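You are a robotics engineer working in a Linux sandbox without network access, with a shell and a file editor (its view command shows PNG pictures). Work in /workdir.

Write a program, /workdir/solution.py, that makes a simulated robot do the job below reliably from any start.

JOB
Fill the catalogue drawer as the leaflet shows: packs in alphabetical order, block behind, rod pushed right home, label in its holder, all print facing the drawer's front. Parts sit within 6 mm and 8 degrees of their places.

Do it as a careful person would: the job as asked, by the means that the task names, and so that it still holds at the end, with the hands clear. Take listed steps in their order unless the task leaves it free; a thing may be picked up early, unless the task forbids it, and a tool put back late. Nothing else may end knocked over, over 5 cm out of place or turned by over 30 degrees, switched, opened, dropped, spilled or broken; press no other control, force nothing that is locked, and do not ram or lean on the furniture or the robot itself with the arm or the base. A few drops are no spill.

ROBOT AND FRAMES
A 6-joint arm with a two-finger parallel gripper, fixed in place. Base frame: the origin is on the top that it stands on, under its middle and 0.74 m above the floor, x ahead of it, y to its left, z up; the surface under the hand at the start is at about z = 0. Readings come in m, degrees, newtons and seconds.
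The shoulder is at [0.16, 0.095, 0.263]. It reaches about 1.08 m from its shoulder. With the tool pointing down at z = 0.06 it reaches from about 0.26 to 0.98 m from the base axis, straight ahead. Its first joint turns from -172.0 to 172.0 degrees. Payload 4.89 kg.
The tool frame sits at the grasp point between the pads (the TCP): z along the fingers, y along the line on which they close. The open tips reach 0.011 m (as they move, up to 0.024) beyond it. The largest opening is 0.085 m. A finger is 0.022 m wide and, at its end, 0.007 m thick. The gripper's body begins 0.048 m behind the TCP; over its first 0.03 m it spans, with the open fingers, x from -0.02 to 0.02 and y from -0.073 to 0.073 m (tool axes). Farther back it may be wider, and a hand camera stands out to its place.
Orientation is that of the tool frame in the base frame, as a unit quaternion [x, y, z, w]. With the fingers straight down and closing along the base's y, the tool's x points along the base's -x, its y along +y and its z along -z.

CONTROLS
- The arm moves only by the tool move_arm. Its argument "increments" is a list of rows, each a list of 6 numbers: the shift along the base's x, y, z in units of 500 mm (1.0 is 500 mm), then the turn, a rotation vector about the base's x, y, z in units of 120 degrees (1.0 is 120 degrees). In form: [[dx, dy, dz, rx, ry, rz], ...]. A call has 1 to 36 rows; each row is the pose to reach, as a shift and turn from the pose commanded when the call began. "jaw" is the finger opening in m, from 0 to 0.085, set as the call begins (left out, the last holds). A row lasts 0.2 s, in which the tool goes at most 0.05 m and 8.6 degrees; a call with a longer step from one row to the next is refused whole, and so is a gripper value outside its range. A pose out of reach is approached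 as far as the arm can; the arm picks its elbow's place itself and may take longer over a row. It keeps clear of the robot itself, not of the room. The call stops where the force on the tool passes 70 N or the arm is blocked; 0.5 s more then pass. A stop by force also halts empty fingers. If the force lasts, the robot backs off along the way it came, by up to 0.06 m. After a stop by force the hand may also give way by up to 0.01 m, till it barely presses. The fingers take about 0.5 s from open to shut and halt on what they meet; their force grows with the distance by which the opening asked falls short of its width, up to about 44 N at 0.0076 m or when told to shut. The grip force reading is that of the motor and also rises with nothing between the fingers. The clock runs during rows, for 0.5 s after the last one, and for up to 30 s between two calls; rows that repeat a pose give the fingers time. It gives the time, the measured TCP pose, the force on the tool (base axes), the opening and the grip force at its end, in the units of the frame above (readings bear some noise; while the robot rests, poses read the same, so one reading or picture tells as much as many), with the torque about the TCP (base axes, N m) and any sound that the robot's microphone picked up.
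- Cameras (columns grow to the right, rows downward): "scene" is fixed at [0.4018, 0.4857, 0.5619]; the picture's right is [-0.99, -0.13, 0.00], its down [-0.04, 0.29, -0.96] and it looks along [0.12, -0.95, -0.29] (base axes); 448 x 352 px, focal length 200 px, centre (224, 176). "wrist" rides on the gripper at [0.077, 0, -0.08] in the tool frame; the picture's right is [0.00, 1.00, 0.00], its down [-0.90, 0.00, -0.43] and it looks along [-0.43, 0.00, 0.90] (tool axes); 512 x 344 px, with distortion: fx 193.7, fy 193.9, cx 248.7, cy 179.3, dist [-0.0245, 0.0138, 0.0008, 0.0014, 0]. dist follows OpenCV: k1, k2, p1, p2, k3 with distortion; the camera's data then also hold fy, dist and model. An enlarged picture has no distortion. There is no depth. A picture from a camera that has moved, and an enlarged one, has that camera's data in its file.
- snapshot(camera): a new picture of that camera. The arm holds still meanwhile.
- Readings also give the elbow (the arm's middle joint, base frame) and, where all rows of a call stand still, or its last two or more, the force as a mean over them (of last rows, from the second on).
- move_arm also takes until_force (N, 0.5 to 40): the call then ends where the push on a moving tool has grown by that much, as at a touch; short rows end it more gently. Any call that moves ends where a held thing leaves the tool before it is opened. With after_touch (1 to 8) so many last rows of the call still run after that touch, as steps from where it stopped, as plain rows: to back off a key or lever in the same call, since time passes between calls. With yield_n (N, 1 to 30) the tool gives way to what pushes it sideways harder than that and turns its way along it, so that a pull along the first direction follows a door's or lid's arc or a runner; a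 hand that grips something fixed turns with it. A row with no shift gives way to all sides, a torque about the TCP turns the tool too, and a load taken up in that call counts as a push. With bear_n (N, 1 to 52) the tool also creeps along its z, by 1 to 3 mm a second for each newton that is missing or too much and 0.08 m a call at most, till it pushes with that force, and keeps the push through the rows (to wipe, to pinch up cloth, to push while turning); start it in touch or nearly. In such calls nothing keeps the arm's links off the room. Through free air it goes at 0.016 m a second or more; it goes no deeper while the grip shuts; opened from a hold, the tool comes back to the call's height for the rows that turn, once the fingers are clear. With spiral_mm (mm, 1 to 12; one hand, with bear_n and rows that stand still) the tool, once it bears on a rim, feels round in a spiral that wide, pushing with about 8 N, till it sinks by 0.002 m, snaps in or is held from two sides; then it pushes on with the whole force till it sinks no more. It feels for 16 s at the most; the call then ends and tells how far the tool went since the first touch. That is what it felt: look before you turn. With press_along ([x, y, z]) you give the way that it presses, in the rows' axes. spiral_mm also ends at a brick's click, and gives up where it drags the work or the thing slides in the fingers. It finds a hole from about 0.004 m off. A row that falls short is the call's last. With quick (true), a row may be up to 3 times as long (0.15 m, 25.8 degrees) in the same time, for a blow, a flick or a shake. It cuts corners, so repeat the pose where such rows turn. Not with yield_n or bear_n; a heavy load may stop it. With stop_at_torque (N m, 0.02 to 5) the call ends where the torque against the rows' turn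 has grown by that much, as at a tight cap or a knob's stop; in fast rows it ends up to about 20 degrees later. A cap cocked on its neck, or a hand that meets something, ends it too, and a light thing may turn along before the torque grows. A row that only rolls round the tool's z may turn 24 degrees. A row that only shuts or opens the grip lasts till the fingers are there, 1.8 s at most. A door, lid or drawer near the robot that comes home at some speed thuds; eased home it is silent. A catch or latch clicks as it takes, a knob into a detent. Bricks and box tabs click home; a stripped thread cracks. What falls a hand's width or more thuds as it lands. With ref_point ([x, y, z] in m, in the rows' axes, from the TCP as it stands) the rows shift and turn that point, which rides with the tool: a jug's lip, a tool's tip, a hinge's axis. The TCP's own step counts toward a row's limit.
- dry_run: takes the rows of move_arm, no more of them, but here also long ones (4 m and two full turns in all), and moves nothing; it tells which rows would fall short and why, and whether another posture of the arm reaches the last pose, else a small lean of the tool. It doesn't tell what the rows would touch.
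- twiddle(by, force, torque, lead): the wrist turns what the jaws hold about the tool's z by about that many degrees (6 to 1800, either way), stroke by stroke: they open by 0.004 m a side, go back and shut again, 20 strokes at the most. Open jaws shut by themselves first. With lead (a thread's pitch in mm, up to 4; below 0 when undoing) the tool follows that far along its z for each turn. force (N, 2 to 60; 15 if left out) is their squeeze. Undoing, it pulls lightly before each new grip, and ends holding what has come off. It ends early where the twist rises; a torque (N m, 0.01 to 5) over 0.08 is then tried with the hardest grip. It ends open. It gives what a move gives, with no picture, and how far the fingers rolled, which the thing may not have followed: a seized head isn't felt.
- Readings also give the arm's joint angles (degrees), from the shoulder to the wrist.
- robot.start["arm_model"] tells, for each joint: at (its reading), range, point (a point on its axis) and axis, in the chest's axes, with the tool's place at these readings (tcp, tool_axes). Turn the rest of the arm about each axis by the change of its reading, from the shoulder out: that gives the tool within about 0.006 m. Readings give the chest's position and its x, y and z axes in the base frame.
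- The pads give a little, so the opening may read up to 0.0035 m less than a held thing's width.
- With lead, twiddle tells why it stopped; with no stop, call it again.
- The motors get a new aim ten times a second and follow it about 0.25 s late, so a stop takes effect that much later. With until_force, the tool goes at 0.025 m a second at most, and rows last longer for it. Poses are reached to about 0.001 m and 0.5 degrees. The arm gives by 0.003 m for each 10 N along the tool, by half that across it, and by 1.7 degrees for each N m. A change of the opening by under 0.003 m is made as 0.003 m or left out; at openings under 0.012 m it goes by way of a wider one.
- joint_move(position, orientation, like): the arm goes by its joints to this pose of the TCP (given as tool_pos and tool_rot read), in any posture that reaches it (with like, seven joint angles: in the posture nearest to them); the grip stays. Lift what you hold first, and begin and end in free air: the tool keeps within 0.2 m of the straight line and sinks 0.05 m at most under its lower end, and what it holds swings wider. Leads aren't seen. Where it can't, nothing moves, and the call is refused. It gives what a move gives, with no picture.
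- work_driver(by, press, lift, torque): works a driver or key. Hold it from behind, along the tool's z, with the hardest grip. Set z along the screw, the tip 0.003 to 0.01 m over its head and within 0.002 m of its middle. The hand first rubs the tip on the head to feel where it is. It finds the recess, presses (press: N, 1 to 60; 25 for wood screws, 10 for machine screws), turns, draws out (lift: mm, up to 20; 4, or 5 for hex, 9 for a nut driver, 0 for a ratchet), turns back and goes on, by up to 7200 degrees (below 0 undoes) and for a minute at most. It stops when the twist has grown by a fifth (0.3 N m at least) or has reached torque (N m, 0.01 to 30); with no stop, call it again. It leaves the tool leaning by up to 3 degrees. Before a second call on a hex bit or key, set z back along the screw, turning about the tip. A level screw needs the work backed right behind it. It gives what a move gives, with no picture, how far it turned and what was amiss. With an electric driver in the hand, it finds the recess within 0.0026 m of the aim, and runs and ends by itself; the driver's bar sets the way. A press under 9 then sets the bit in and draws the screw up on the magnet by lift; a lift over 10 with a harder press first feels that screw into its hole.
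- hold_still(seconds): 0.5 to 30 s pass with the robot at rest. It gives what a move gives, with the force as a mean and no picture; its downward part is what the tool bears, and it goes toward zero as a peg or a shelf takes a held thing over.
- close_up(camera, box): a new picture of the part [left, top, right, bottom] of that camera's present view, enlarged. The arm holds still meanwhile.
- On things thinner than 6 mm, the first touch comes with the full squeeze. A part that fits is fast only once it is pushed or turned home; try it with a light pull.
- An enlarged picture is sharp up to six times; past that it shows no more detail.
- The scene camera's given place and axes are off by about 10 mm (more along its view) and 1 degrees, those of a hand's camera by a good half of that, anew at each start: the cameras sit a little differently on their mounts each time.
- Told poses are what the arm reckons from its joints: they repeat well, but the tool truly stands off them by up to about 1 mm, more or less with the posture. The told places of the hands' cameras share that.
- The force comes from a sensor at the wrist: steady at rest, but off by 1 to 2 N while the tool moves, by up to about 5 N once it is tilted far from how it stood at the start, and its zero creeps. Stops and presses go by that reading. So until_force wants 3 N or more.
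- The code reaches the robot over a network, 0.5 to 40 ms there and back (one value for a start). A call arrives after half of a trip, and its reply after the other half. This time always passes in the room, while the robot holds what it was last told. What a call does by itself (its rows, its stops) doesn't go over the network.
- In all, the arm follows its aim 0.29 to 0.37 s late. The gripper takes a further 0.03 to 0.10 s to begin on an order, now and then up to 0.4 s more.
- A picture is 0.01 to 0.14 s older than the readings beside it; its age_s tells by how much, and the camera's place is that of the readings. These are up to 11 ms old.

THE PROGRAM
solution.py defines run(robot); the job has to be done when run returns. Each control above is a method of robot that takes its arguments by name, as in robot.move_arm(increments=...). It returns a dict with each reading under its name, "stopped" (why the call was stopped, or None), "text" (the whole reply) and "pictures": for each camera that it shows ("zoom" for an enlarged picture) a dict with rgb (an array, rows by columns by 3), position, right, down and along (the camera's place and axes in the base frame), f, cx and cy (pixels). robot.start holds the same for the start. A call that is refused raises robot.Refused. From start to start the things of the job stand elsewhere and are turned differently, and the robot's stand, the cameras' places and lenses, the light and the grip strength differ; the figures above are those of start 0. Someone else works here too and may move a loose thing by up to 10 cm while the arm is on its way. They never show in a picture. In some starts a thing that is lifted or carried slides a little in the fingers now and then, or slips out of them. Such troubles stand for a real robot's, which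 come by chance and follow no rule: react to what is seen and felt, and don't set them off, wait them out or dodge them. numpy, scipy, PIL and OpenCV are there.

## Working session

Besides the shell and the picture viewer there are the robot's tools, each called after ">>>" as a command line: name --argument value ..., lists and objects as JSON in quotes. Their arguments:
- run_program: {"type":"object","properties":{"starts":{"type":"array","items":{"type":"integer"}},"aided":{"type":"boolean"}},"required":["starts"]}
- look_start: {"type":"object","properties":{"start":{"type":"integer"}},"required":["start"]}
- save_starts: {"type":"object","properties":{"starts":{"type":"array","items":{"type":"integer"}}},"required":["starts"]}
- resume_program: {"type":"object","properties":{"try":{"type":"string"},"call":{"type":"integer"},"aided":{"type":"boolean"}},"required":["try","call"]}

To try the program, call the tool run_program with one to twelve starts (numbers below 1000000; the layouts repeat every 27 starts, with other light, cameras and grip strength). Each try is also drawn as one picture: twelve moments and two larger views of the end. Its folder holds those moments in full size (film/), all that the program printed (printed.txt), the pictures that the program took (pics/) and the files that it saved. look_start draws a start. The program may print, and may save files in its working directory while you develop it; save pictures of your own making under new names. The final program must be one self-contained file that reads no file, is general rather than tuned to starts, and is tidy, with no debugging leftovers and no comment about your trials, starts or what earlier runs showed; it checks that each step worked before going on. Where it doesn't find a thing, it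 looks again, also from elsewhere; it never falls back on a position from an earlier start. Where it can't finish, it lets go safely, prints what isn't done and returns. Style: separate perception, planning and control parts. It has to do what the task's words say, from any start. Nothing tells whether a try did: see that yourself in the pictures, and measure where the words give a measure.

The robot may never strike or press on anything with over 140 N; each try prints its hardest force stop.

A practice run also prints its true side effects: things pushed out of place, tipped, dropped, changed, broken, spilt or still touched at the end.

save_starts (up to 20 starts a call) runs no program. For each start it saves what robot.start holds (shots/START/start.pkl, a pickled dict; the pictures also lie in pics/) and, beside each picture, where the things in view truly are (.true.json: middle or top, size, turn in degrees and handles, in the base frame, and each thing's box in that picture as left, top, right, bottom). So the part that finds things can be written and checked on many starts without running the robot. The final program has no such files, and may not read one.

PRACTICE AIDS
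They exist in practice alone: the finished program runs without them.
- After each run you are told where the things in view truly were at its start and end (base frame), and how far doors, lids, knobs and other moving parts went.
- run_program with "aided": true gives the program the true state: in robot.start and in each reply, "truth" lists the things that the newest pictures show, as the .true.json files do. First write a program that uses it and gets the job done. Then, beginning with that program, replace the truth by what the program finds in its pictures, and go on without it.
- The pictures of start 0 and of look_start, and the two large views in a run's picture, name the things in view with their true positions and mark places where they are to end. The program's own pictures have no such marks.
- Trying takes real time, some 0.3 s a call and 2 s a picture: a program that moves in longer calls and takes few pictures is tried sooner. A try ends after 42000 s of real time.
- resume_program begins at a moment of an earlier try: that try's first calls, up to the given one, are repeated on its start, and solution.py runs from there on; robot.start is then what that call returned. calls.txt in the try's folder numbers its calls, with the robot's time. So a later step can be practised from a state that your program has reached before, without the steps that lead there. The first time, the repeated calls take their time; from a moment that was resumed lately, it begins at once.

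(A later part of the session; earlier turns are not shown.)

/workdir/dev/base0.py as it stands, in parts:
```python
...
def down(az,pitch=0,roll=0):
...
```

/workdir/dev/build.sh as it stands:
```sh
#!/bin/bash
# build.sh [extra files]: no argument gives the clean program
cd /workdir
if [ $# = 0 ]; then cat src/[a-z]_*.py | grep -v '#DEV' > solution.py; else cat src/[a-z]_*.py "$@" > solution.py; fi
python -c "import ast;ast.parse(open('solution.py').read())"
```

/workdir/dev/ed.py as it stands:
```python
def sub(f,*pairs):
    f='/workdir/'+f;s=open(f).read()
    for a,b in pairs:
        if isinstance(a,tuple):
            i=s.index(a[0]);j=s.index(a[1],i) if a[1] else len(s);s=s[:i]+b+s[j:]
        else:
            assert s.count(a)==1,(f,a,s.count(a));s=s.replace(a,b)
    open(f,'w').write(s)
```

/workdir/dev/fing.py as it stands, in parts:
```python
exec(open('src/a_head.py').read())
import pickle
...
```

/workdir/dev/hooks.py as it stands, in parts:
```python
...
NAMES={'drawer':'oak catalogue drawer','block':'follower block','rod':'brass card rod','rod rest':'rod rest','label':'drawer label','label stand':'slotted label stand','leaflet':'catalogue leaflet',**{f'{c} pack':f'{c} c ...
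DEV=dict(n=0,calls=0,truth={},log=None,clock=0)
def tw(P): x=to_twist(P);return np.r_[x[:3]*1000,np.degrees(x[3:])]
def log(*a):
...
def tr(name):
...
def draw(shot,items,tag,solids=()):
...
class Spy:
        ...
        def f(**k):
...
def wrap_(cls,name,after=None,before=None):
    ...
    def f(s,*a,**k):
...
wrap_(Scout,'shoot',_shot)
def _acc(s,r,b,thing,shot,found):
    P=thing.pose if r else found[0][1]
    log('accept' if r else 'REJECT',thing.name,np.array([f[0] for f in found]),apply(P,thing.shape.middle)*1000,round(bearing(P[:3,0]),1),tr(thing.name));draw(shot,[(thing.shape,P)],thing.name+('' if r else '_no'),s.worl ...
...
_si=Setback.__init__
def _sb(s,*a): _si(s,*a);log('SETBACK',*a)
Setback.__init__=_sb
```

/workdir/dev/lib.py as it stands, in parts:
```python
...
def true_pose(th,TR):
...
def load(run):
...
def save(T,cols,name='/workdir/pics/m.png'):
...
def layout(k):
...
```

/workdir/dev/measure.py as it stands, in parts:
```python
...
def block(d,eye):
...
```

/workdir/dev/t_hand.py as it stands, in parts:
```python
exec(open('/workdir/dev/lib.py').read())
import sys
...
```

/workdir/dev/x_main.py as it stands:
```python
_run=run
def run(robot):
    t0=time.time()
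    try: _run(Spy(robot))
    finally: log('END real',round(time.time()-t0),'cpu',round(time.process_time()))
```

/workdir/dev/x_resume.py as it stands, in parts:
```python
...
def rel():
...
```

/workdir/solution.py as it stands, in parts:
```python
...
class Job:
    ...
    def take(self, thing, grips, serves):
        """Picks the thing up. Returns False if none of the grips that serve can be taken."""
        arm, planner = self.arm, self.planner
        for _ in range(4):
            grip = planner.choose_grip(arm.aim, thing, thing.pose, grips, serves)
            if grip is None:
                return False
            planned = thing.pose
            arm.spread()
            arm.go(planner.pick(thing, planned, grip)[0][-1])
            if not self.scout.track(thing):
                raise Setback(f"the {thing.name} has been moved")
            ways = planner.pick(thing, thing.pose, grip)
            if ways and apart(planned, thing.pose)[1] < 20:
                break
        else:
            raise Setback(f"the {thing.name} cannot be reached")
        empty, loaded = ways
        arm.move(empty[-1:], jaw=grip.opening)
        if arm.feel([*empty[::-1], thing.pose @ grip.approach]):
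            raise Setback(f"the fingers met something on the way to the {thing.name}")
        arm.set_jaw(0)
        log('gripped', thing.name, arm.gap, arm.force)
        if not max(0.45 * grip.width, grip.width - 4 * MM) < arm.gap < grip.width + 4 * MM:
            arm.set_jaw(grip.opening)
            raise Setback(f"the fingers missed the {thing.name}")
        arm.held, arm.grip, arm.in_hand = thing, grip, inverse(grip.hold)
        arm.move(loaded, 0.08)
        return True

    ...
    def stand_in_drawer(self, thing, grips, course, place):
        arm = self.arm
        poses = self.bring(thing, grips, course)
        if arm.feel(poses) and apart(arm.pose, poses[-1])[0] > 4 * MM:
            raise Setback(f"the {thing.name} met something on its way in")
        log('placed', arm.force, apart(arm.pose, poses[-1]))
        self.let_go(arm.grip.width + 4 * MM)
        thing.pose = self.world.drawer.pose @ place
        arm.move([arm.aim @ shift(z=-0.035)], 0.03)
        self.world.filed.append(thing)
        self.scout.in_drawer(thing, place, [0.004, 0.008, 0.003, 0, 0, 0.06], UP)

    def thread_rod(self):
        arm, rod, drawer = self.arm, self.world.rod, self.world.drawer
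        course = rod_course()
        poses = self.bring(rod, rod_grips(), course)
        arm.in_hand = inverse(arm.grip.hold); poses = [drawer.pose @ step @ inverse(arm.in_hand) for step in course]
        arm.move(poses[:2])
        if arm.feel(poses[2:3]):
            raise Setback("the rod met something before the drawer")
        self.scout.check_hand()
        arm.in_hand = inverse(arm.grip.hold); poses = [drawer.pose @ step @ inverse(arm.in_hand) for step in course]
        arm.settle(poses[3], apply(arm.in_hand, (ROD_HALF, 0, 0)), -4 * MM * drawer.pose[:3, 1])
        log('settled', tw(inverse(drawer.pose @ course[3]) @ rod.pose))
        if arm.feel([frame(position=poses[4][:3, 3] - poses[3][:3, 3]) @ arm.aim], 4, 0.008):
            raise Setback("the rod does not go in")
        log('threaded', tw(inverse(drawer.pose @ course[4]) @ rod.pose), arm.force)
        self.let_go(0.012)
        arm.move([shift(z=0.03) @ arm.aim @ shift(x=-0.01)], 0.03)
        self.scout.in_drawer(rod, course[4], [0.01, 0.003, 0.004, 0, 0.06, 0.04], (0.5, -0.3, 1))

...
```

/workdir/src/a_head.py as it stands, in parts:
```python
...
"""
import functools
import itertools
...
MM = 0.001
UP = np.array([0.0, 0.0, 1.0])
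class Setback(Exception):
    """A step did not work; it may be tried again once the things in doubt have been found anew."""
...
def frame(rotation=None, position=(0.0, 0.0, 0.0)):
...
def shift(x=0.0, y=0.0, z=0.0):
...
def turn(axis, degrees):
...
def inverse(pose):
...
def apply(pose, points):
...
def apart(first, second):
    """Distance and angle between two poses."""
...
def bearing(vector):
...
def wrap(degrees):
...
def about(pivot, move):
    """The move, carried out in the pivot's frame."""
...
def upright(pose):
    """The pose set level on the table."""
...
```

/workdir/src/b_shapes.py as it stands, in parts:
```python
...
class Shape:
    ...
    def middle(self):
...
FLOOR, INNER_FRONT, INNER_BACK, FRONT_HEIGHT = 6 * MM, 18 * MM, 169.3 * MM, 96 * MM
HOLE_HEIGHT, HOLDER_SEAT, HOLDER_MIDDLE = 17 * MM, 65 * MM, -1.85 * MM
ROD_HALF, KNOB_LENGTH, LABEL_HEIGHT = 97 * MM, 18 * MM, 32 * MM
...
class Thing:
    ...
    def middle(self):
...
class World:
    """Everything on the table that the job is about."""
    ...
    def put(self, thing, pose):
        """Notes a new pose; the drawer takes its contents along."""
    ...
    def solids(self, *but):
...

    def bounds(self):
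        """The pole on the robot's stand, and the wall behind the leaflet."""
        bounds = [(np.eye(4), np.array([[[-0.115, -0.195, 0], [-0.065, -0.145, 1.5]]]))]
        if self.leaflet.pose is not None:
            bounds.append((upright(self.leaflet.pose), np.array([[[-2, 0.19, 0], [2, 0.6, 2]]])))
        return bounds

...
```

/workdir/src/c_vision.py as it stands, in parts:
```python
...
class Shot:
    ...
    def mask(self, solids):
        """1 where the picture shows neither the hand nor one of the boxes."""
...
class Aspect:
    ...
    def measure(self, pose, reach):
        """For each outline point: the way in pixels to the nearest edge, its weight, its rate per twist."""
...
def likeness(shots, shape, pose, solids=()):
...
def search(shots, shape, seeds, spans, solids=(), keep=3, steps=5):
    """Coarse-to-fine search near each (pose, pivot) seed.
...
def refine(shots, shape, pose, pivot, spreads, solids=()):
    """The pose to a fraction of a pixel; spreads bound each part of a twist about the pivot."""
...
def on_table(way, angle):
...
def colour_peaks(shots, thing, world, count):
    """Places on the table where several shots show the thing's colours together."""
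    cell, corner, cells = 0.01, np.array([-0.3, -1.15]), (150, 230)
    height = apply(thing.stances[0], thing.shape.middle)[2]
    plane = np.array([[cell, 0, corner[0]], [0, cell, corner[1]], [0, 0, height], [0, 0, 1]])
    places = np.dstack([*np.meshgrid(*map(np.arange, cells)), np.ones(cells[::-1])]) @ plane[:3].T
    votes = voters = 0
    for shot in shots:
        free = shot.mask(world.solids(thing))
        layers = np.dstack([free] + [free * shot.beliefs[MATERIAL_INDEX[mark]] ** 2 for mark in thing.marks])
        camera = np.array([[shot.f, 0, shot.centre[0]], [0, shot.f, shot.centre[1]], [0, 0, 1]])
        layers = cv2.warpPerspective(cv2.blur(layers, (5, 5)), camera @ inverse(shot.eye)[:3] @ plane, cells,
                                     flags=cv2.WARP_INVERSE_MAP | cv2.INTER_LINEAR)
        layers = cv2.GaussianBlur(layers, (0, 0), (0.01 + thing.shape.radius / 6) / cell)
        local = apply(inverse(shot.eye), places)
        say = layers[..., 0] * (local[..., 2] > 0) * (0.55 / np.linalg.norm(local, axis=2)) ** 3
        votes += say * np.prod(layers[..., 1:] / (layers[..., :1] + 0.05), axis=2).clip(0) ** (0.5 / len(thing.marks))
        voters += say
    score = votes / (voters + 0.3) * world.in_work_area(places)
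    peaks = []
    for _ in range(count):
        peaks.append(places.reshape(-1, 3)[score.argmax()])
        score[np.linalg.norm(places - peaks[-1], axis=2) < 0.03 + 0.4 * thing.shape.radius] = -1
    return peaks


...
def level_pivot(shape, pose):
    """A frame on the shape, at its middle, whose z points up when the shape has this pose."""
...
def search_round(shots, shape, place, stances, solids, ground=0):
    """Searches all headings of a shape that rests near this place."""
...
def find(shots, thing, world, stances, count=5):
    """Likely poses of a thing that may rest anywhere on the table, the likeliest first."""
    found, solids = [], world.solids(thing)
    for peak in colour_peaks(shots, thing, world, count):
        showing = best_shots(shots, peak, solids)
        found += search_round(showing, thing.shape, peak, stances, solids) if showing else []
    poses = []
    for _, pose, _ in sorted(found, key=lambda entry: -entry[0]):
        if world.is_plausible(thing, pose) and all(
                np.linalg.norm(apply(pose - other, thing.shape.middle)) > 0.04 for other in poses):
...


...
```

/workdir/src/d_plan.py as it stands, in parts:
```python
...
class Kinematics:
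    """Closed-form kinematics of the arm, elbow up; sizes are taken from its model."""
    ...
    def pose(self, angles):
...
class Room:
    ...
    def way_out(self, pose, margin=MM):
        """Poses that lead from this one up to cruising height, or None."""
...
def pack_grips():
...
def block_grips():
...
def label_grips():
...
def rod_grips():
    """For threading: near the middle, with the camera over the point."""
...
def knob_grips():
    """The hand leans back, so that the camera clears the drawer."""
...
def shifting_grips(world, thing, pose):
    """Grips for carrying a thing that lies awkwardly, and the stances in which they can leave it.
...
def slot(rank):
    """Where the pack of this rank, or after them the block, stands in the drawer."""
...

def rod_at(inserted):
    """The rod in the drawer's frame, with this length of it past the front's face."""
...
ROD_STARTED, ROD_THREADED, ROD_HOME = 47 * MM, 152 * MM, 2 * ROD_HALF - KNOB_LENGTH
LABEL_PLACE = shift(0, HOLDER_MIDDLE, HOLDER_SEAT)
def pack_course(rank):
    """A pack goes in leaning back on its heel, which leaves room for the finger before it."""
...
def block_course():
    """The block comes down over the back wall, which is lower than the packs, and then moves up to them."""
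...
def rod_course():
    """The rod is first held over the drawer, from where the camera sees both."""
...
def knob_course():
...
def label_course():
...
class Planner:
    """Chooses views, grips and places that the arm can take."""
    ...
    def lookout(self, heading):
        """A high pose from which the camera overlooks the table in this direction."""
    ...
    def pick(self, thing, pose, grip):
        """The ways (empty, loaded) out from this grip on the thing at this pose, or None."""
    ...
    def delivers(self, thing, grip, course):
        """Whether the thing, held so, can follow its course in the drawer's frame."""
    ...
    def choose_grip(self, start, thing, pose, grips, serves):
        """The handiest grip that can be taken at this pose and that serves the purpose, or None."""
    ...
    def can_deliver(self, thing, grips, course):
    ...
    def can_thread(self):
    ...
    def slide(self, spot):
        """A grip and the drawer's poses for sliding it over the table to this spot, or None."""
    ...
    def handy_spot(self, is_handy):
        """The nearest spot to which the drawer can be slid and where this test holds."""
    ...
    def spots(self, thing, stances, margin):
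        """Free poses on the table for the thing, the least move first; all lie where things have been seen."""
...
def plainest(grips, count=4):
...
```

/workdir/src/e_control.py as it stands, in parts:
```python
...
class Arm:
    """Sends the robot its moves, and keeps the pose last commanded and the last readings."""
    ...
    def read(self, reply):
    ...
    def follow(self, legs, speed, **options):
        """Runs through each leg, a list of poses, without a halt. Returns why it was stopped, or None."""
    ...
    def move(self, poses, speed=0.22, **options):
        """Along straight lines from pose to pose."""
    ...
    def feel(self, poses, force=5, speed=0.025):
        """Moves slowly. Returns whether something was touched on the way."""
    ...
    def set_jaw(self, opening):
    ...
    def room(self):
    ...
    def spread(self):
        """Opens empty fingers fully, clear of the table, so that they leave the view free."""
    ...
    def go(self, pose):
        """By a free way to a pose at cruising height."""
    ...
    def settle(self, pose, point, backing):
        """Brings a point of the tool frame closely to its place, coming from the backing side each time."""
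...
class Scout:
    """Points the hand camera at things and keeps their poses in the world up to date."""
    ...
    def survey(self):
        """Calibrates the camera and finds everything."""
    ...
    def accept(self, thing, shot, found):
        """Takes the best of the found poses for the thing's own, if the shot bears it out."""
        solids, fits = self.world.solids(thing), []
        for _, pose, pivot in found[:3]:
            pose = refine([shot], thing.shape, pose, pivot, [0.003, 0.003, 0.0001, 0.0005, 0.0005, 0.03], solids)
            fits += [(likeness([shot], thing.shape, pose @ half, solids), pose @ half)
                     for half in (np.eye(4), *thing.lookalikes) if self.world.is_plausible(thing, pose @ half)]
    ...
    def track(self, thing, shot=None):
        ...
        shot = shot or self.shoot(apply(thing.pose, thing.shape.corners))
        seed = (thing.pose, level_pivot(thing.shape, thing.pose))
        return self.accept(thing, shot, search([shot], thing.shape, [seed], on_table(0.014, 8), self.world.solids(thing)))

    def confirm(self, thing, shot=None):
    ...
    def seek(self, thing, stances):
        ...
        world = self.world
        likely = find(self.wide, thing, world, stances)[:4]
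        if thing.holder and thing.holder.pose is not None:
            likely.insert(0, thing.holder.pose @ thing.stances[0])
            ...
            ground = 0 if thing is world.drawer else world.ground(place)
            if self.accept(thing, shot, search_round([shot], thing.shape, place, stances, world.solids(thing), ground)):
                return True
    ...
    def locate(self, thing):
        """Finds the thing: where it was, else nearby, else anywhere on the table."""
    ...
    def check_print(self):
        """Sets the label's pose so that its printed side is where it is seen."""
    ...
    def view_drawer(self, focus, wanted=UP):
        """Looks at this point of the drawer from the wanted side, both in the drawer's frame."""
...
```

```bash
cd /workdir && cat > src/f_job.py <<'E'


# ============================================================================
# The job
# ============================================================================

class Hands:
    """Picks things up, carries them and puts them down."""

    def __init__(self, world, planner, arm, scout):
        self.world, self.planner, self.arm, self.scout = world, planner, arm, scout

    def grasp(self, thing, grip, way):
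        """Comes down this way and shuts the fingers on the thing."""
        arm = self.arm
        arm.move(way[:1], jaw=grip.opening)
        if arm.feel([*way, thing.pose @ grip.approach]):
            raise Setback(f"the fingers met something on the way to the {thing.name}", thing)
        arm.set_jaw(0)
        log('gripped', thing.name, arm.gap, arm.force)  #DEV
        if not max(0.45 * grip.width, grip.width - 4 * MM) < arm.gap < grip.width + 4 * MM:
            arm.set_jaw(grip.opening)
            raise Setback(f"the fingers missed the {thing.name}", thing)

    def take(self, thing, grips, serves):
        """Picks the thing up. Returns False if none of the grips that serve can be taken."""
        arm, planner = self.arm, self.planner
        for _ in range(4):
            grip = planner.choose_grip(arm.aim, thing, thing.pose, grips, serves)
            if grip is None:
                return False
            planned = thing.pose
            arm.spread()
            arm.go(planner.pick(thing, planned, grip)[0][-1])
            self.scout.confirm(thing)
            ways = planner.pick(thing, thing.pose, grip)
            if ways and apart(planned, thing.pose)[1] < 20:
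                self.grasp(thing, grip, ways[0][::-1])
                arm.held, arm.grip, arm.in_hand = thing, grip, inverse(grip.hold)
                arm.move(ways[1], 0.08)
                return True
        raise Setback(f"the {thing.name} cannot be reached", thing)

    def let_go(self, opening):
        self.arm.held = None
        self.arm.set_jaw(opening)

    def set_down(self, spot):
        arm, thing = self.arm, self.arm.held
        empty, loaded = self.planner.pick(thing, spot, arm.grip)
        arm.go(loaded[-1])
        self.scout.check_hand()
        arm.feel([*loaded[::-1], spot @ inverse(arm.in_hand)])
        self.let_go(arm.grip.opening)
        thing.pose = spot
        arm.move(empty, 0.08)

    def put_aside(self):
        """Sets what is held down on the nearest free spot."""
        arm, thing = self.arm, self.arm.held
        for spot in self.planner.spots(thing, thing.stances[-1:] + thing.fallen, 0.04):
            if self.planner.pick(thing, spot, arm.grip):
                return self.set_down(spot)
        raise Setback(f"there is no room for the {thing.name}")

    def fetch(self, thing, grips, course):
        """Gets the thing into the hand so that it can follow its course, if need be by way of other spots."""
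        arm, planner = self.arm, self.planner
        serving = [grip for grip in plainest(grips) if planner.delivers(thing, grip, course)]

        def suits(spot):
            onward = serving if spot[2, 2] > 0.9 else shifting_grips(self.world, thing, spot)[0]
            return any(planner.pick(thing, spot, grip) for grip in plainest(onward))

        for _ in range(4):
            if arm.held is thing or (thing.pose[2, 2] > 0.9 and
                                     self.take(thing, grips, lambda grip: planner.delivers(thing, grip, course))):
                return
            shifting, stances = shifting_grips(self.world, thing, thing.pose)
            shifting = plainest([grip for grip in shifting if planner.pick(thing, thing.pose, grip)], 6)
            for spot in planner.spots(thing, stances, 0.035) if shifting else ():
                if suits(spot) and self.take(thing, shifting, lambda grip: planner.pick(thing, spot, grip)):
                    self.set_down(spot)
                    break
            else:
                break
        raise Setback(f"the {thing.name} cannot be picked up where it lies", thing)

    def slide_drawer(self, spot):
        arm, drawer = self.arm, self.world.drawer
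        plan = self.planner.slide(spot)
        if plan is None:
            raise Setback("there is no free way to slide the drawer", drawer)
        grip, poses = plan
        arm.spread()
        arm.go(shift(z=0.09) @ drawer.pose @ grip.approach)
        self.scout.confirm(drawer)
        self.grasp(drawer, grip, [shift(z=0.03) @ drawer.pose @ grip.approach])
        stopped = arm.follow([[pose @ grip.hold for pose in poses[1:]]], 0.025)
        self.world.put(drawer, upright(arm.pose @ inverse(grip.hold)))
        self.let_go(grip.opening)
        arm.move([shift(z=0.09) @ arm.aim], 0.08)
        self.scout.confirm(drawer)
        if stopped:
            raise Setback(stopped, drawer)


class Job:
    """The leaflet's steps. Each checks its result and can be begun again after a setback."""

    def __init__(self, robot):
        self.robot, self.world = robot, World()
        self.planner = Planner(self.world, Kinematics(robot.start))
        self.arm = Arm(robot, self.planner)
        self.scout = Scout(robot, self.world, self.planner, self.arm)
        self.hands = Hands(self.world, self.planner, self.arm, self.scout)
        self.drawer_home = None

    def make_room(self, is_handy):
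        """Slides the drawer to where the arm can work on it."""
        if not is_handy():
            if self.drawer_home is None:
                self.drawer_home = self.world.drawer.pose
            self.hands.slide_drawer(self.planner.handy_spot(is_handy))

    def aimed(self, course):
        """The tool poses at which the held thing follows this course."""
        return [self.world.drawer.pose @ step @ inverse(self.arm.in_hand) for step in course]

    def check_hand(self):
        thing = self.arm.held
        if not self.scout.check_hand():
            self.hands.put_aside()
            raise Setback(f"the {thing.name} sat badly in the fingers", thing)

    def bring(self, thing, grips, course):
        """Holds the thing at the start of its course, and sees that the drawer is there."""
        if self.arm.held is not thing:
            self.make_room(lambda: self.planner.can_deliver(thing, grips, course))
            self.hands.fetch(thing, grips, course)
        self.arm.go(self.aimed(course)[0])
        self.scout.confirm(self.world.drawer)

    def stand_in_drawer(self, rank):
        """Files the pack of this rank, or after the packs the block."""
        arm, world = self.arm, self.world
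        thing = [*world.packs, world.block][rank]
        grips, course = (block_grips(), block_course()) if thing is world.block else (pack_grips(), pack_course(rank))
        if arm.held or apart(thing.pose, world.drawer.pose @ slot(rank))[0] > 4 * MM:
            self.bring(thing, grips, course)
            self.check_hand()
            poses = self.aimed(course)
            if arm.feel(poses) and apart(arm.pose, poses[-1])[0] > 4 * MM:
                arm.move(poses[:1], 0.05)
                raise Setback(f"the {thing.name} met something on its way in")
            self.hands.let_go(arm.grip.width + 4 * MM)
            thing.pose = world.drawer.pose @ slot(rank)
            arm.move([arm.aim @ shift(z=-0.035)], 0.03)
        self.scout.view_drawer(apply(slot(rank), thing.shape.middle))
        if self.scout.measure(thing, slot(rank), on_table(0.005, 3)) is None:
            raise Setback(f"the {thing.name} does not stand in its place", thing)
        world.filed.append(thing)

    def start_rod(self):
        """Puts the rod's point through the hole in the front."""
        arm, rod, drawer = self.arm, self.world.rod, self.world.drawer
        course = rod_course()
        if not arm.held:
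            self.make_room(self.planner.can_thread)
        self.bring(rod, rod_grips(), course)
        arm.move(self.aimed(course)[1:2])
        if arm.feel(self.aimed(course)[2:3]):
            raise Setback("the rod met something before the drawer")
        self.check_hand()
        before, inside = self.aimed(course)[3:]
        forward = drawer.pose[:3, 1]
        for up in np.array([0, 2.5, -2.5, 5, -5]) * MM:
            arm.settle(shift(z=up) @ before, apply(arm.in_hand, (ROD_HALF, 0, 0)), -4 * MM * forward)
            outside = arm.aim
            log('settled', tw(inverse(drawer.pose @ course[3]) @ rod.pose), arm.force @ drawer.pose[:3, :3])  #DEV
            if not arm.feel([frame(position=0.02 * forward) @ outside], 3.5, 0.008):
                log('front', arm.force @ drawer.pose[:3, :3])  #DEV
                arm.feel([frame(position=0.04 * forward) @ outside], 5, 0.008); log('red', arm.force @ drawer.pose[:3, :3])  #DEV
                arm.feel([frame(position=inside[:3, 3] - before[:3, 3]) @ outside], 5, 0.008)
                log('started', tw(inverse(drawer.pose @ course[4]) @ rod.pose), arm.force @ drawer.pose[:3, :3])  #DEV
                self.hands.let_go(0.014)
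                self.world.filed.append(rod)
                arm.move([frame(position=0.03 * UP - 0.01 * forward) @ arm.aim], 0.03)
                return
            arm.move([outside], 0.02)
        arm.move(self.aimed(course)[2:3], 0.05)
        self.hands.put_aside()
        raise Setback("the rod does not find the hole", drawer, rod)

    def rod_depth(self):
        """How far the rod is seen to be in."""
        rod, drawer = self.world.rod, self.world.drawer
        depth = (inverse(drawer.pose) @ rod.pose)[1, 3] + ROD_HALF
        self.scout.view_drawer((0, (depth - ROD_HOME) / 2, HOLE_HEIGHT), (0.45 * (depth > 0.13), -0.15, 1))
        hole = shift(x=ROD_HALF - depth + INNER_FRONT / 2)
        offset = self.scout.measure(rod, rod_at(depth) @ about(hole, turn("y", -3 * (depth < 0.12))),
                                    [0.02, 0.001, 0, 0, 0, 0.05], hole)
        if offset is None:
            raise Setback("the rod is not to be seen in its hole", drawer)
        return depth + offset[0, 3]

    def thread_rod(self):
        """Holds the rod level by its knob and feeds it through the packs into the block."""
        arm, planner, rod, drawer = self.arm, self.planner, self.world.rod, self.world.drawer
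        depth = self.rod_depth()
        if depth > ROD_THREADED - 8 * MM:
            return
        grip = next((grip for grip in knob_grips() if planner.delivers(rod, grip, knob_course())), None)
        way = grip and planner.room(grip.opening, ignore=[rod]).way_out(rod.pose @ grip.approach, -MM)
        if not way:
            raise Setback("the rod's knob cannot be reached", drawer)
        arm.go(way[-1])
        self.hands.grasp(rod, grip, way[::-1])
        unloaded, give = arm.force, np.zeros(3)
        arm.move([drawer.pose @ rod_at(depth) @ grip.hold], 0.01)
        for depth in np.linspace(depth, ROD_THREADED + 2 * MM, 9)[1:]:
            stuck = arm.feel([drawer.pose @ shift(*give) @ rod_at(depth) @ grip.hold], 6, 0.012)
            push = (arm.force - unloaded) @ drawer.pose[:3, :3]
            log('feed', round(depth * 1000), push, give * 1000)  #DEV
            give += 0.2 * MM * (push - push.clip(-1.2, 1.2)) * (1, 0, 1)
            if stuck:
                break
        rod.pose = arm.pose @ inverse(grip.hold)
        self.hands.let_go(grip.width + 8 * MM)
        arm.move([frame(position=-0.015 * drawer.pose[:3, 1]) @ arm.aim], 0.03)
        if self.rod_depth() < ROD_THREADED - 8 * MM:
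            raise Setback("the rod is stuck on its way through the packs")

    def push_rod(self):
        arm, rod, drawer = self.arm, self.world.rod, self.world.drawer
        poses = self.planner.push()
        if poses is None:
            raise Setback("the rod's knob cannot be reached", drawer)
        arm.go(poses[0])
        arm.set_jaw(0)
        if not arm.feel(poses[:-1]):
            arm.feel(poses[-1:], 8, 0.008)
            log('home', arm.force @ drawer.pose[:3, :3])  #DEV
            rod.pose = drawer.pose @ rod_at(ROD_HOME)
            arm.move(poses[-2::-1], 0.08)
        if self.rod_depth() < ROD_HOME - 1.5 * MM:
            raise Setback("the rod is not right home")

    def insert_label(self):
        arm, label, drawer = self.arm, self.world.label, self.world.drawer
        course = label_course()
        if not arm.held:
            self.scout.check_print()
        self.bring(label, label_grips(), course)
        self.check_hand()
        over, inside = self.aimed(course)[1:]
        for across, back in ((0, 0), (0, -0.8), (0, 0.8), (1.2, 0), (-1.2, 0)):
            aside = frame(position=drawer.pose[:3, :2] @ (across, back) * MM)
            arm.settle(aside @ over, arm.in_hand[:3, 3], 3 * MM * UP)
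            outside = arm.aim
            log('settled', tw(inverse(drawer.pose @ course[1]) @ label.pose))  #DEV
            if not arm.feel([frame(position=inside[:3, 3] - over[:3, 3]) @ outside], 3, 0.005):
                log('inserted', tw(inverse(drawer.pose @ course[2]) @ label.pose), arm.force @ drawer.pose[:3, :3])  #DEV
                self.hands.let_go(0.01)
                self.world.filed.append(label)
                arm.move([shift(z=0.02) @ arm.aim], 0.03)
                return
            arm.move([outside], 0.02)
        raise Setback("the label does not go into its holder", drawer)

    def seat_label(self):
        label = self.world.label
        self.scout.view_drawer(apply(LABEL_PLACE, label.shape.middle), (0, -0.6, 1))
        self.scout.measure(label, LABEL_PLACE, [0.002, 0, 0.014, 0, 0.05, 0])

    def restore_drawer(self):
        """Slides the drawer back to where it stood."""
        if self.drawer_home is not None:
            self.hands.slide_drawer(self.drawer_home)

    def inspect(self):
        world = self.world
        self.scout.view_drawer(world.drawer.shape.middle)
        for rank, thing in enumerate([*world.packs, world.block]):
            self.scout.measure(thing, slot(rank), on_table(0.008, 3))

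    def persist(self, step, *needed):
        """Carries a step out; after a setback, finds what is in doubt and tries again."""
        in_doubt = [thing for thing in needed if thing.pose is None]
        for attempts_left in range(7, -1, -1):
            try:
                while in_doubt:
                    if in_doubt[0] not in self.world.filed:
                        self.scout.locate(in_doubt[0])
                    del in_doubt[0]
                return step()
            except Setback as setback:
                in_doubt += [thing for thing in setback.in_doubt if thing not in in_doubt]
                if not attempts_left:
                    raise

    def run(self):
        world = self.world
        self.scout.survey()
        for rank, thing in enumerate([*world.packs, world.block]):
            self.persist(functools.partial(self.stand_in_drawer, rank), thing)
        self.persist(self.start_rod, world.rod)
        self.persist(self.thread_rod)
        self.persist(self.push_rod)
        self.persist(self.insert_label, world.label)
        self.persist(self.seat_label)
        self.persist(self.restore_drawer)
        self.persist(self.inspect)


def run(robot):
    Job(robot).run()
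E
python - <<'E'
exec(open('dev/ed.py').read())
sub('src/a_head.py',('import functools','import copy\nimport functools'))
sub('src/b_shapes.py',('    def bounds(self):','''    def figure(self, thing):
        """The thing's shape and the solids that may hide it; the drawer's contents count as its own."""
        contents, shape = self.filed if thing is self.drawer else [], copy.copy(thing.shape)
        for part in contents:
            boxes = np.sort(apply(inverse(thing.pose) @ part.pose, part.shape.solids), axis=1)
            shape.solids = np.vstack([shape.solids, boxes])
        return shape, self.solids(thing, *contents)

    def bounds(self):'''))
sub('src/c_vision.py',('free = shot.mask(world.solids(thing))','free = shot.mask(world.figure(thing)[1])'),
('found, solids = [], world.solids(thing)','found, (shape, solids) = [], world.figure(thing)'),('search_round(showing, thing.shape, peak','search_round(showing, shape, peak'))
sub('src/e_control.py',('solids, fits = self.world.solids(thing), []','(shape, solids), fits = self.world.figure(thing), []'),
('refine([shot], thing.shape, pose, pivot, [0.003','refine([shot], shape, pose, pivot, [0.003'),('likeness([shot], thing.shape, pose @ half','likeness([shot], shape, pose @ half'),
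('''        seed = (thing.pose, level_pivot(thing.shape, thing.pose))
        return self.accept(thing, shot, search([shot], thing.shape, [seed], on_table(0.014, 8), self.world.solids(thing)))''','''        shape, solids = self.world.figure(thing)
        seed = (thing.pose, level_pivot(shape, thing.pose))
        return self.accept(thing, shot, search([shot], shape, [seed], on_table(0.014, 8), solids))'''),
('''        likely = find(self.wide, thing, world, stances)[:4]
''','''        shape, solids = world.figure(thing)
        likely = find(self.wide, thing, world, stances)[:4]
'''),('search_round([shot], thing.shape, place, stances, world.solids(thing), ground)','search_round([shot], shape, place, stances, solids, ground)'))
sub('dev/hooks.py',(('def _acc','_si='),'''def rel(*names):
    T=DEV['truth'];d=T.get(NAMES['drawer'])
    if not d: return ''
    D=shift(*d['centre'][:2])@turn('z',d['yaw'])@shift(y=-.0777)
    return ' '.join(f"R{np.round(apply(inverse(D),T[NAMES[n]]['centre'])*1000,1)} y{wrap(T[NAMES[n]]['yaw']-d['yaw'])} t{T[NAMES[n]]['tilt']}" for n in names if NAMES[n] in T)
def _acc(s,r,b,thing,shot,found):
    P=thing.pose if r else found[0][1];sh,so=s.world.figure(thing)
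    log('accept' if r else 'REJECT',thing.name,np.sort([f[0] for f in DEV['fits']])[::-1][:3],apply(P,thing.shape.middle)*1000,round(bearing(P[:3,0]),1),*([P[2,:3]] if P[2,2]<.9 else []),tr(thing.name));draw(shot,[(sh,P)],thing.name+('' if r else '_no'),so)
wrap_(Scout,'accept',_acc)
def _hand(s,r,b,*a):
    sc,shots,H=DEV['hand'];th=s.arm.held
    log('hand',th.name,round(sc,2),tw(s.arm.grip.hold@H),'gap',s.arm.gap,apply(s.arm.pose@H,th.shape.middle)*1000,'nom',apply(s.arm.pose@inverse(s.arm.grip.hold),th.shape.middle)*1000,tr(th.name));[draw(x,[(th.shape,s.arm.pose@H)],'hand'+'2'*i) for i,x in enumerate(shots)]
wrap_(Scout,'check_hand',_hand)
wrap_(Job,'persist',None,lambda s,step,*a:log('STEP',getattr(step,'__name__',None) or step.args,'cpu',round(time.process_time())))
wrap_(Hands,'slide_drawer',None,lambda s,spot:log('SLIDE',tw(inverse(s.world.drawer.pose@shift(y=.078))@spot@shift(y=.078)),'cpu',round(time.process_time())))
wrap_(Hands,'set_down',None,lambda s,spot:log('SETDOWN',s.arm.held.name,spot[:3,3],spot[2,:3]))
'''),("log('SETBACK',*a)","log('SETBACK',a[0])"))
sub('dev/x_resume.py',(('def rel',None),''))
E
cat > dev/t_plan.py <<'E'
exec(open('/workdir/dev/lib.py').read())
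import sys
for k in range(int(sys.argv[1]),27,int(sys.argv[2])):
    st=pickle.load(open(f'/workdir/shots/{k}/start.pkl','rb'));TR=layout(k);W=World();P=Planner(W,Kinematics(st));t0=time.time()
    for t in W.things[:-1]: t.pose=true_pose(t,TR)
    if W.stand.pose is None and W.label.pose is not None: W.stand.pose=upright(W.label.pose)
    W.table=[t.middle[:2] for t in W.things if t.pose is not None];out=[];A=P.lookout(0)
    def errand(t,g,c):
        if t.pose is None: return '?'
        if not P.can_deliver(t,g,c): return 'NODELIV'
        x=P.choose_grip(A,t,t.pose,g,lambda q:P.delivers(t,q,c))
        if x: return f'{x.cost:.0f}'
        sg,stn=shifting_grips(W,t,t.pose);sg=plainest([q for q in sg if P.pick(t,t.pose,q)],6)
        if not sg: return f'NONE{t.middle}{bearing(t.pose[:3,0]):.0f}'
        sv=[q for q in plainest(g) if P.delivers(t,q,c)]
        for s in P.spots(t,stn,.035):
            if any(P.pick(t,s,q) for q in sv) and any(P.pick(t,s,q) for q in sg): return f'shift({sg[0].cost:.1f},{apart(s,t.pose)[0]:.2f})'
        return 'NOSPOT'
    for r,t in enumerate([*W.packs,W.block]):
        out.append(errand(t,*((pack_grips(),pack_course(r)) if r<5 else (block_grips(),block_course()))));t.pose=W.drawer.pose@slot(r);W.filed.append(t)
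    if not P.can_thread():
        s=P.handy_spot(P.can_thread);out.append(f'slide{tw(inverse(W.drawer.pose@shift(y=.078))@s@shift(y=.078))[[0,1,5]].round()}');W.put(W.drawer,s)
    out.append('rod:'+errand(W.rod,rod_grips(),rod_course()));W.rod.pose=W.drawer.pose@rod_at(ROD_HOME);W.filed.append(W.rod)
    out.append('label:'+errand(W.label,label_grips(),label_course()))
    print(k,*out,f'{time.time()-t0:.0f}s',flush=True)
E
(python dev/t_plan.py 0 2 > /tmp/p0 2>&1 & python dev/t_plan.py 1 2 > /tmp/p1 2>&1; wait); sort -n /tmp/p0 /tmp/p1
```

```text
0 0 0 0 0 1 0 rod:2 label:0 0s
1 0 0 0 0 1 0 rod:shift(2.0,0.09) label:? 2s
2 0 0 0 0 1 0 rod:-1 label:1 0s
3 0 0 0 0 5 0 rod:-1 label:0 0s
4 0 0 1 0 0 0 rod:1 label:0 0s
5 2 0 0 0 0 0 rod:shift(2.0,0.12) label:0 2s
6 0 0 0 0 0 0 rod:shift(0.8,0.03) label:0 3s
7 0 1 0 0 0 0 slide[  0.  -0. -30.] rod:1 label:0 0s
8 0 0 0 0 0 0 rod:shift(1.6,0.06) label:0 3s
9 0 0 0 0 0 0 rod:-1 label:0 0s
10 0 0 0 0 4 0 rod:1 label:0 0s
11 0 0 0 0 1 0 slide[-0. -0. 30.] rod:0 label:1 0s
12 0 0 0 0 0 0 slide[  0.  -0. -45.] rod:NONE[ 0.2  -0.13  0.01]54 label:0 0s
13 0 0 0 0 4 0 rod:0 label:0 0s
14 0 0 1 NODELIV NODELIV NODELIV slide[-0. -0. 60.] rod:NOSPOT label:? 3s
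15 0 1 0 0 1 0 rod:shift(2.0,0.14) label:0 2s
16 0 0 0 0 0 0 slide[-0. -0. 30.] rod:0 label:0 0s
17 0 0 0 0 0 0 rod:shift(1.0,0.11) label:0 1s
18 0 0 0 0 1 0 slide[  0.  -0. -45.] rod:shift(1.6,0.09) label:0 2s
19 0 1 0 0 1 0 slide[  0.  -0. -15.] rod:1 label:0 0s
20 0 0 0 0 4 0 slide[  0.  -0. -15.] rod:shift(1.6,0.09) label:0 3s
21 0 0 0 0 1 0 rod:0 label:0 0s
22 0 0 0 0 2 0 rod:-1 label:1 0s
23 0 0 0 0 0 0 slide[-0. -0. 30.] rod:1 label:1 0s
24 0 0 0 0 1 0 slide[-0. -0. 15.] rod:shift(2.0,0.09) label:0 3s
25 0 0 0 0 0 0 rod:2 label:0 0s
26 0 0 0 0 1 0 rod:0 label:1 0s
```

```bash
cd /workdir && cat > /tmp/a.py <<'E'
exec(open('/workdir/dev/lib.py').read())
T=[]
for k in (12,14,1,6,20,24):
    TR=layout(k);W=World();im=np.full((420,500,3),255,'u1')
    for t in W.things:
        if t is not W.plinth: t.pose=true_pose(t,TR)
        if t.pose is None: continue
        if k in(12,14) and t in (W.rod,W.drawer,W.rest): print(k,t.name,t.pose[:3,3]*1000,bearing(t.pose[:3,0]))
        if t is W.plinth: cv2.rectangle(im,(0,int(100-.14*450)),(int(20+.14*450),int(100+.21*450)),(255,0,0));continue
        for p in apply(t.pose,t.shape.points): cv2.circle(im,(int(20+p[0]*450),int(100-p[1]*450)),0,(0,0,0))
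    T.append(im)
save(T,3)
E
python /tmp/a.py; dev/build.sh dev/hooks.py dev/x_main.py
```

```text
12 drawer [369.    53.15   0.  ] -102.0
12 rod [ 199.  -130.     5.3] 54.0
14 drawer [411.27 239.83   0.  ] 101.0
14 rod [216. -67.  20.] 57.00000000000001
```

View /workdir/pics/m.png

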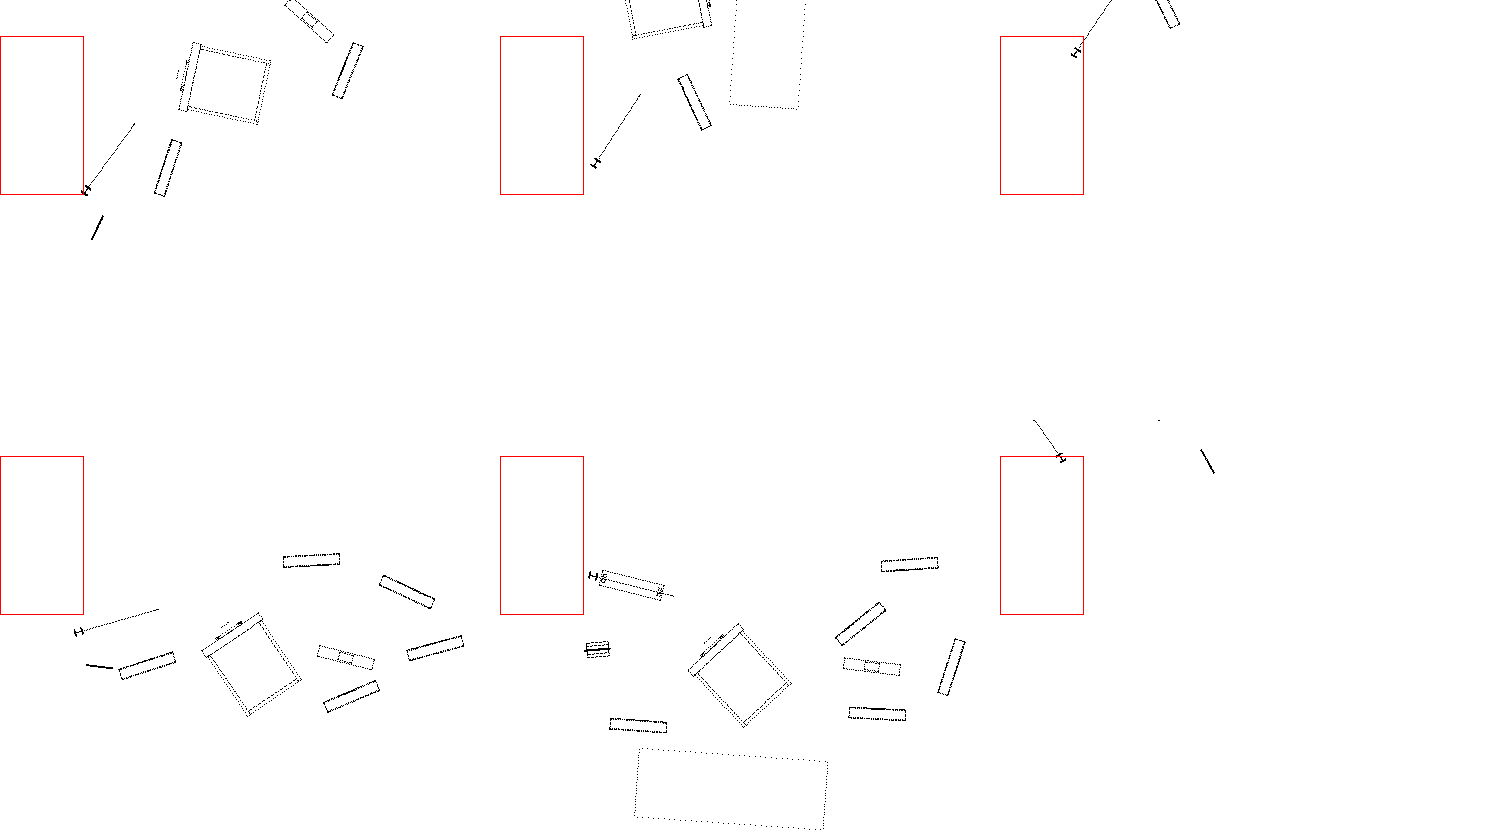

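>>> run_program --starts '[3,7,8]' --aided true

```text
start 3: the program crashed; ended at 103 s after 49 calls; force stops 0; side effects: none; picture: runs/020_start3/film.png
truly, at the start (base frame, m): oak catalogue drawer middle [0.552, -0.314, 0.048], turned 23.0 degrees; red card pack middle [0.322, -0.293, 0.046], turned -135.0 degrees; yellow card pack middle [0.893, -0.103, 0.046], turned -149.0 degrees; green card pack middle [0.748, -0.428, 0.046], turned 21.0 degrees; blue card pack middle [0.669, -0.117, 0.046], turned 122.0 degrees; purple card pack middle [0.924, -0.442, 0.046], turned 76.0 degrees; follower block middle [0.794, -0.241, 0.048], turned 179.0 degrees; brass card rod middle [0.37, -0.124, 0.02], turned -99.0 degrees; drawer label middle [0.218, -0.274, 0.022], turned -173.0 degrees
truly, at the end (base frame, m): oak catalogue drawer middle [0.552, -0.315, 0.048], turned 23.0 degrees; red card pack middle [0.571, -0.358, 0.052], turned 23.0 degrees; yellow card pack middle [0.893, -0.103, 0.046], turned -149.0 degrees; green card pack middle [0.748, -0.428, 0.046], turned 21.0 degrees; blue card pack middle [0.669, -0.117, 0.046], turned 122.0 degrees; purple card pack middle [0.924, -0.442, 0.046], turned 76.0 degrees; follower block middle [0.794, -0.241, 0.048], turned 179.0 degrees; brass card rod middle [0.37, -0.124, 0.02], turned -99.0 degrees; drawer label middle [0.218, -0.274, 0.022], turned -173.0 degrees; catalogue leaflet middle [0.475, -0.606, 0.133], turned 179.0 degrees; rod rest middle [0.37, -0.124, 0.012], turned 171.0 degrees; slotted label stand middle [0.218, -0.274, 0.007], turned -173.0 degrees
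Traceback (most recent call last):
  File "solution.py", line 1938, in run
    try: _run(Spy(robot))
         ~~~~^^^^^^^^^^^^
  File "solution.py", line 1871, in run
    Job(robot).run()
    ~~~~~~~~~~~~~~^^
  File "solution.py", line 1860, in run
    self.persist(functools.partial(self.stand_in_drawer, rank), thing)
    ~~~~~~~~~~~~^^^^^^^^^^^^^^^^^^^^^^^^^^^^^^^^^^^^^^^^^^^^^^^^^^^^^^
  File "solution.py", line 1908, in f
    r=old(s,*a,**k)
  File "solution.py", line 1850, in persist
    return step()
  File "solution.py", line 1713, in stand_in_drawer
    self.scout.view_drawer(apply(slot(rank), thing.shape.middle))
    ~~~~~~~~~~~~~~~~~~~~~~^^^^^^^^^^^^^^^^^^^^^^^^^^^^^^^^^^^^^^^
  File "solution.py", line 1542, in view_drawer
    self.confirm(drawer, self.face(drawer, drawer.pose, focus, wanted=drawer.pose[:3, :3] @ wanted))
                         ~~~~~~~~~^^^^^^^^^^^^^^^^^^^^^^^^^^^^^^^^^^^^^^^^^^^^^^^^^^^^^^^^^^^^^^^^^
  File "solution.py", line 1427, in face
    self.arm.go(self.planner.view(self.arm.room(), self.arm.aim, self.lens.mount, target, screens, **wishes))
                ~~~~~~~~~~~~~~~~~^^^^^^^^^^^^^^^^^^^^^^^^^^^^^^^^^^^^^^^^^^^^^^^^^^^^^^^^^^^^^^^^^^^^^^^^^^^
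  File "solution.py", line 1185, in view
    raise Setback("there is no place to look from")
<run_path>.Setback: there is no place to look from

start 7: the program crashed; ended at 103 s after 48 calls; force stops 0; side effects: none; picture: runs/020_start7/film.png
truly, at the start (base frame, m): oak catalogue drawer middle [0.349, 0.441, 0.048], turned 69.0 degrees; red card pack middle [0.366, 0.258, 0.046], turned -158.0 degrees; yellow card pack middle [0.176, 0.914, 0.046], turned 127.0 degrees; green card pack middle [0.409, 0.701, 0.046], turned -55.0 degrees; blue card pack middle [0.163, 0.617, 0.046], turned 92.0 degrees; purple card pack middle [0.317, 0.876, 0.046], turned -118.0 degrees; follower block middle [0.23, 0.698, 0.048], turned 81.0 degrees; brass card rod middle [0.239, 0.171, 0.02], turned -9.0 degrees; drawer label middle [0.463, 0.189, 0.022], turned -82.0 degrees; catalogue leaflet middle [0.609, 0.467, 0.133], turned -90.0 degrees; slotted label stand middle [0.463, 0.189, 0.007], turned -82.0 degrees
truly, at the end (base frame, m): oak catalogue drawer middle [0.349, 0.44, 0.048], turned 69.0 degrees; red card pack middle [0.394, 0.423, 0.052], turned 70.0 degrees; yellow card pack middle [0.176, 0.914, 0.046], turned 127.0 degrees; green card pack middle [0.409, 0.701, 0.046], turned -55.0 degrees; blue card pack middle [0.163, 0.617, 0.046], turned 92.0 degrees; purple card pack middle [0.317, 0.876, 0.046], turned -118.0 degrees; follower block middle [0.23, 0.698, 0.048], turned 81.0 degrees; brass card rod middle [0.239, 0.171, 0.02], turned -9.0 degrees; drawer label middle [0.463, 0.189, 0.022], turned -82.0 degrees; catalogue leaflet middle [0.609, 0.467, 0.133], turned -90.0 degrees; slotted label stand middle [0.463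, 0.189, 0.007], turned -82.0 degrees; rod rest middle [0.239, 0.171, 0.012], turned -99.0 degrees
Traceback (most recent call last):
  File "solution.py", line 1938, in run
    try: _run(Spy(robot))
         ~~~~^^^^^^^^^^^^
  File "solution.py", line 1871, in run
    Job(robot).run()
    ~~~~~~~~~~~~~~^^
  File "solution.py", line 1860, in run
    self.persist(functools.partial(self.stand_in_drawer, rank), thing)
    ~~~~~~~~~~~~^^^^^^^^^^^^^^^^^^^^^^^^^^^^^^^^^^^^^^^^^^^^^^^^^^^^^^
  File "solution.py", line 1908, in f
    r=old(s,*a,**k)
  File "solution.py", line 1850, in persist
    return step()
  File "solution.py", line 1713, in stand_in_drawer
    self.scout.view_drawer(apply(slot(rank), thing.shape.middle))
    ~~~~~~~~~~~~~~~~~~~~~~^^^^^^^^^^^^^^^^^^^^^^^^^^^^^^^^^^^^^^^
  File "solution.py", line 1542, in view_drawer
    self.confirm(drawer, self.face(drawer, drawer.pose, focus, wanted=drawer.pose[:3, :3] @ wanted))
                         ~~~~~~~~~^^^^^^^^^^^^^^^^^^^^^^^^^^^^^^^^^^^^^^^^^^^^^^^^^^^^^^^^^^^^^^^^^
  File "solution.py", line 1427, in face
    self.arm.go(self.planner.view(self.arm.room(), self.arm.aim, self.lens.mount, target, screens, **wishes))
                ~~~~~~~~~~~~~~~~~^^^^^^^^^^^^^^^^^^^^^^^^^^^^^^^^^^^^^^^^^^^^^^^^^^^^^^^^^^^^^^^^^^^^^^^^^^^
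  File "solution.py", line 1185, in view
    raise Setback("there is no place to look from")
<run_path>.Setback: there is no place to look from

start 8: the program crashed; ended at 115 s after 56 calls; force stops 0; side effects: none; picture: runs/020_start8/film.png
truly, at the start (base frame, m): oak catalogue drawer middle [0.57, -0.305, 0.048], turned -153.0 degrees; red card pack middle [0.261, -0.336, 0.046], turned -85.0 degrees; yellow card pack middle [0.801, -0.155, 0.046], turned 170.0 degrees; green card pack middle [0.776, -0.409, 0.046], turned -5.0 degrees; blue card pack middle [0.727, -0.098, 0.046], turned -177.0 degrees; purple card pack middle [0.924, -0.263, 0.046], turned 88.0 degrees; follower block middle [0.809, -0.294, 0.048], turned 145.0 degrees; brass card rod middle [0.208, -0.181, 0.02], turned -120.0 degrees; drawer label middle [0.142, -0.288, 0.022], turned 166.0 degrees
truly, at the end (base frame, m): oak catalogue drawer middle [0.57, -0.305, 0.048], turned -153.0 degrees; red card pack middle [0.549, -0.263, 0.052], turned -154.0 degrees; green card pack middle [0.776, -0.409, 0.046], turned -5.0 degrees; blue card pack middle [0.727, -0.098, 0.046], turned -177.0 degrees; purple card pack middle [0.924, -0.263, 0.046], turned 88.0 degrees; follower block middle [0.809, -0.294, 0.048], turned 145.0 degrees; brass card rod middle [0.208, -0.181, 0.02], turned -120.0 degrees; drawer label middle [0.142, -0.288, 0.022], turned 166.0 degrees; catalogue leaflet middle [0.541, -0.594, 0.133], turned -179.0 degrees; rod rest middle [0.207, -0.18, 0.012], turned 150.0 degrees; slotted label stand middle [0.142, -0.288, 0.007], turned 166.0 degrees
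Traceback (most recent call last):
  File "solution.py", line 1938, in run
    try: _run(Spy(robot))
         ~~~~^^^^^^^^^^^^
  File "solution.py", line 1871, in run
    Job(robot).run()
    ~~~~~~~~~~~~~~^^
  File "solution.py", line 1860, in run
    self.persist(functools.partial(self.stand_in_drawer, rank), thing)
    ~~~~~~~~~~~~^^^^^^^^^^^^^^^^^^^^^^^^^^^^^^^^^^^^^^^^^^^^^^^^^^^^^^
  File "solution.py", line 1908, in f
    r=old(s,*a,**k)
  File "solution.py", line 1850, in persist
    return step()
  File "solution.py", line 1713, in stand_in_drawer
    self.scout.view_drawer(apply(slot(rank), thing.shape.middle))
    ~~~~~~~~~~~~~~~~~~~~~~^^^^^^^^^^^^^^^^^^^^^^^^^^^^^^^^^^^^^^^
  File "solution.py", line 1542, in view_drawer
    self.confirm(drawer, self.face(drawer, drawer.pose, focus, wanted=drawer.pose[:3, :3] @ wanted))
                         ~~~~~~~~~^^^^^^^^^^^^^^^^^^^^^^^^^^^^^^^^^^^^^^^^^^^^^^^^^^^^^^^^^^^^^^^^^
  File "solution.py", line 1427, in face
    self.arm.go(self.planner.view(self.arm.room(), self.arm.aim, self.lens.mount, target, screens, **wishes))
                ~~~~~~~~~~~~~~~~~^^^^^^^^^^^^^^^^^^^^^^^^^^^^^^^^^^^^^^^^^^^^^^^^^^^^^^^^^^^^^^^^^^^^^^^^^^^
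  File "solution.py", line 1185, in view
    raise Setback("there is no place to look from")
<run_path>.Setback: there is no place to look from
```

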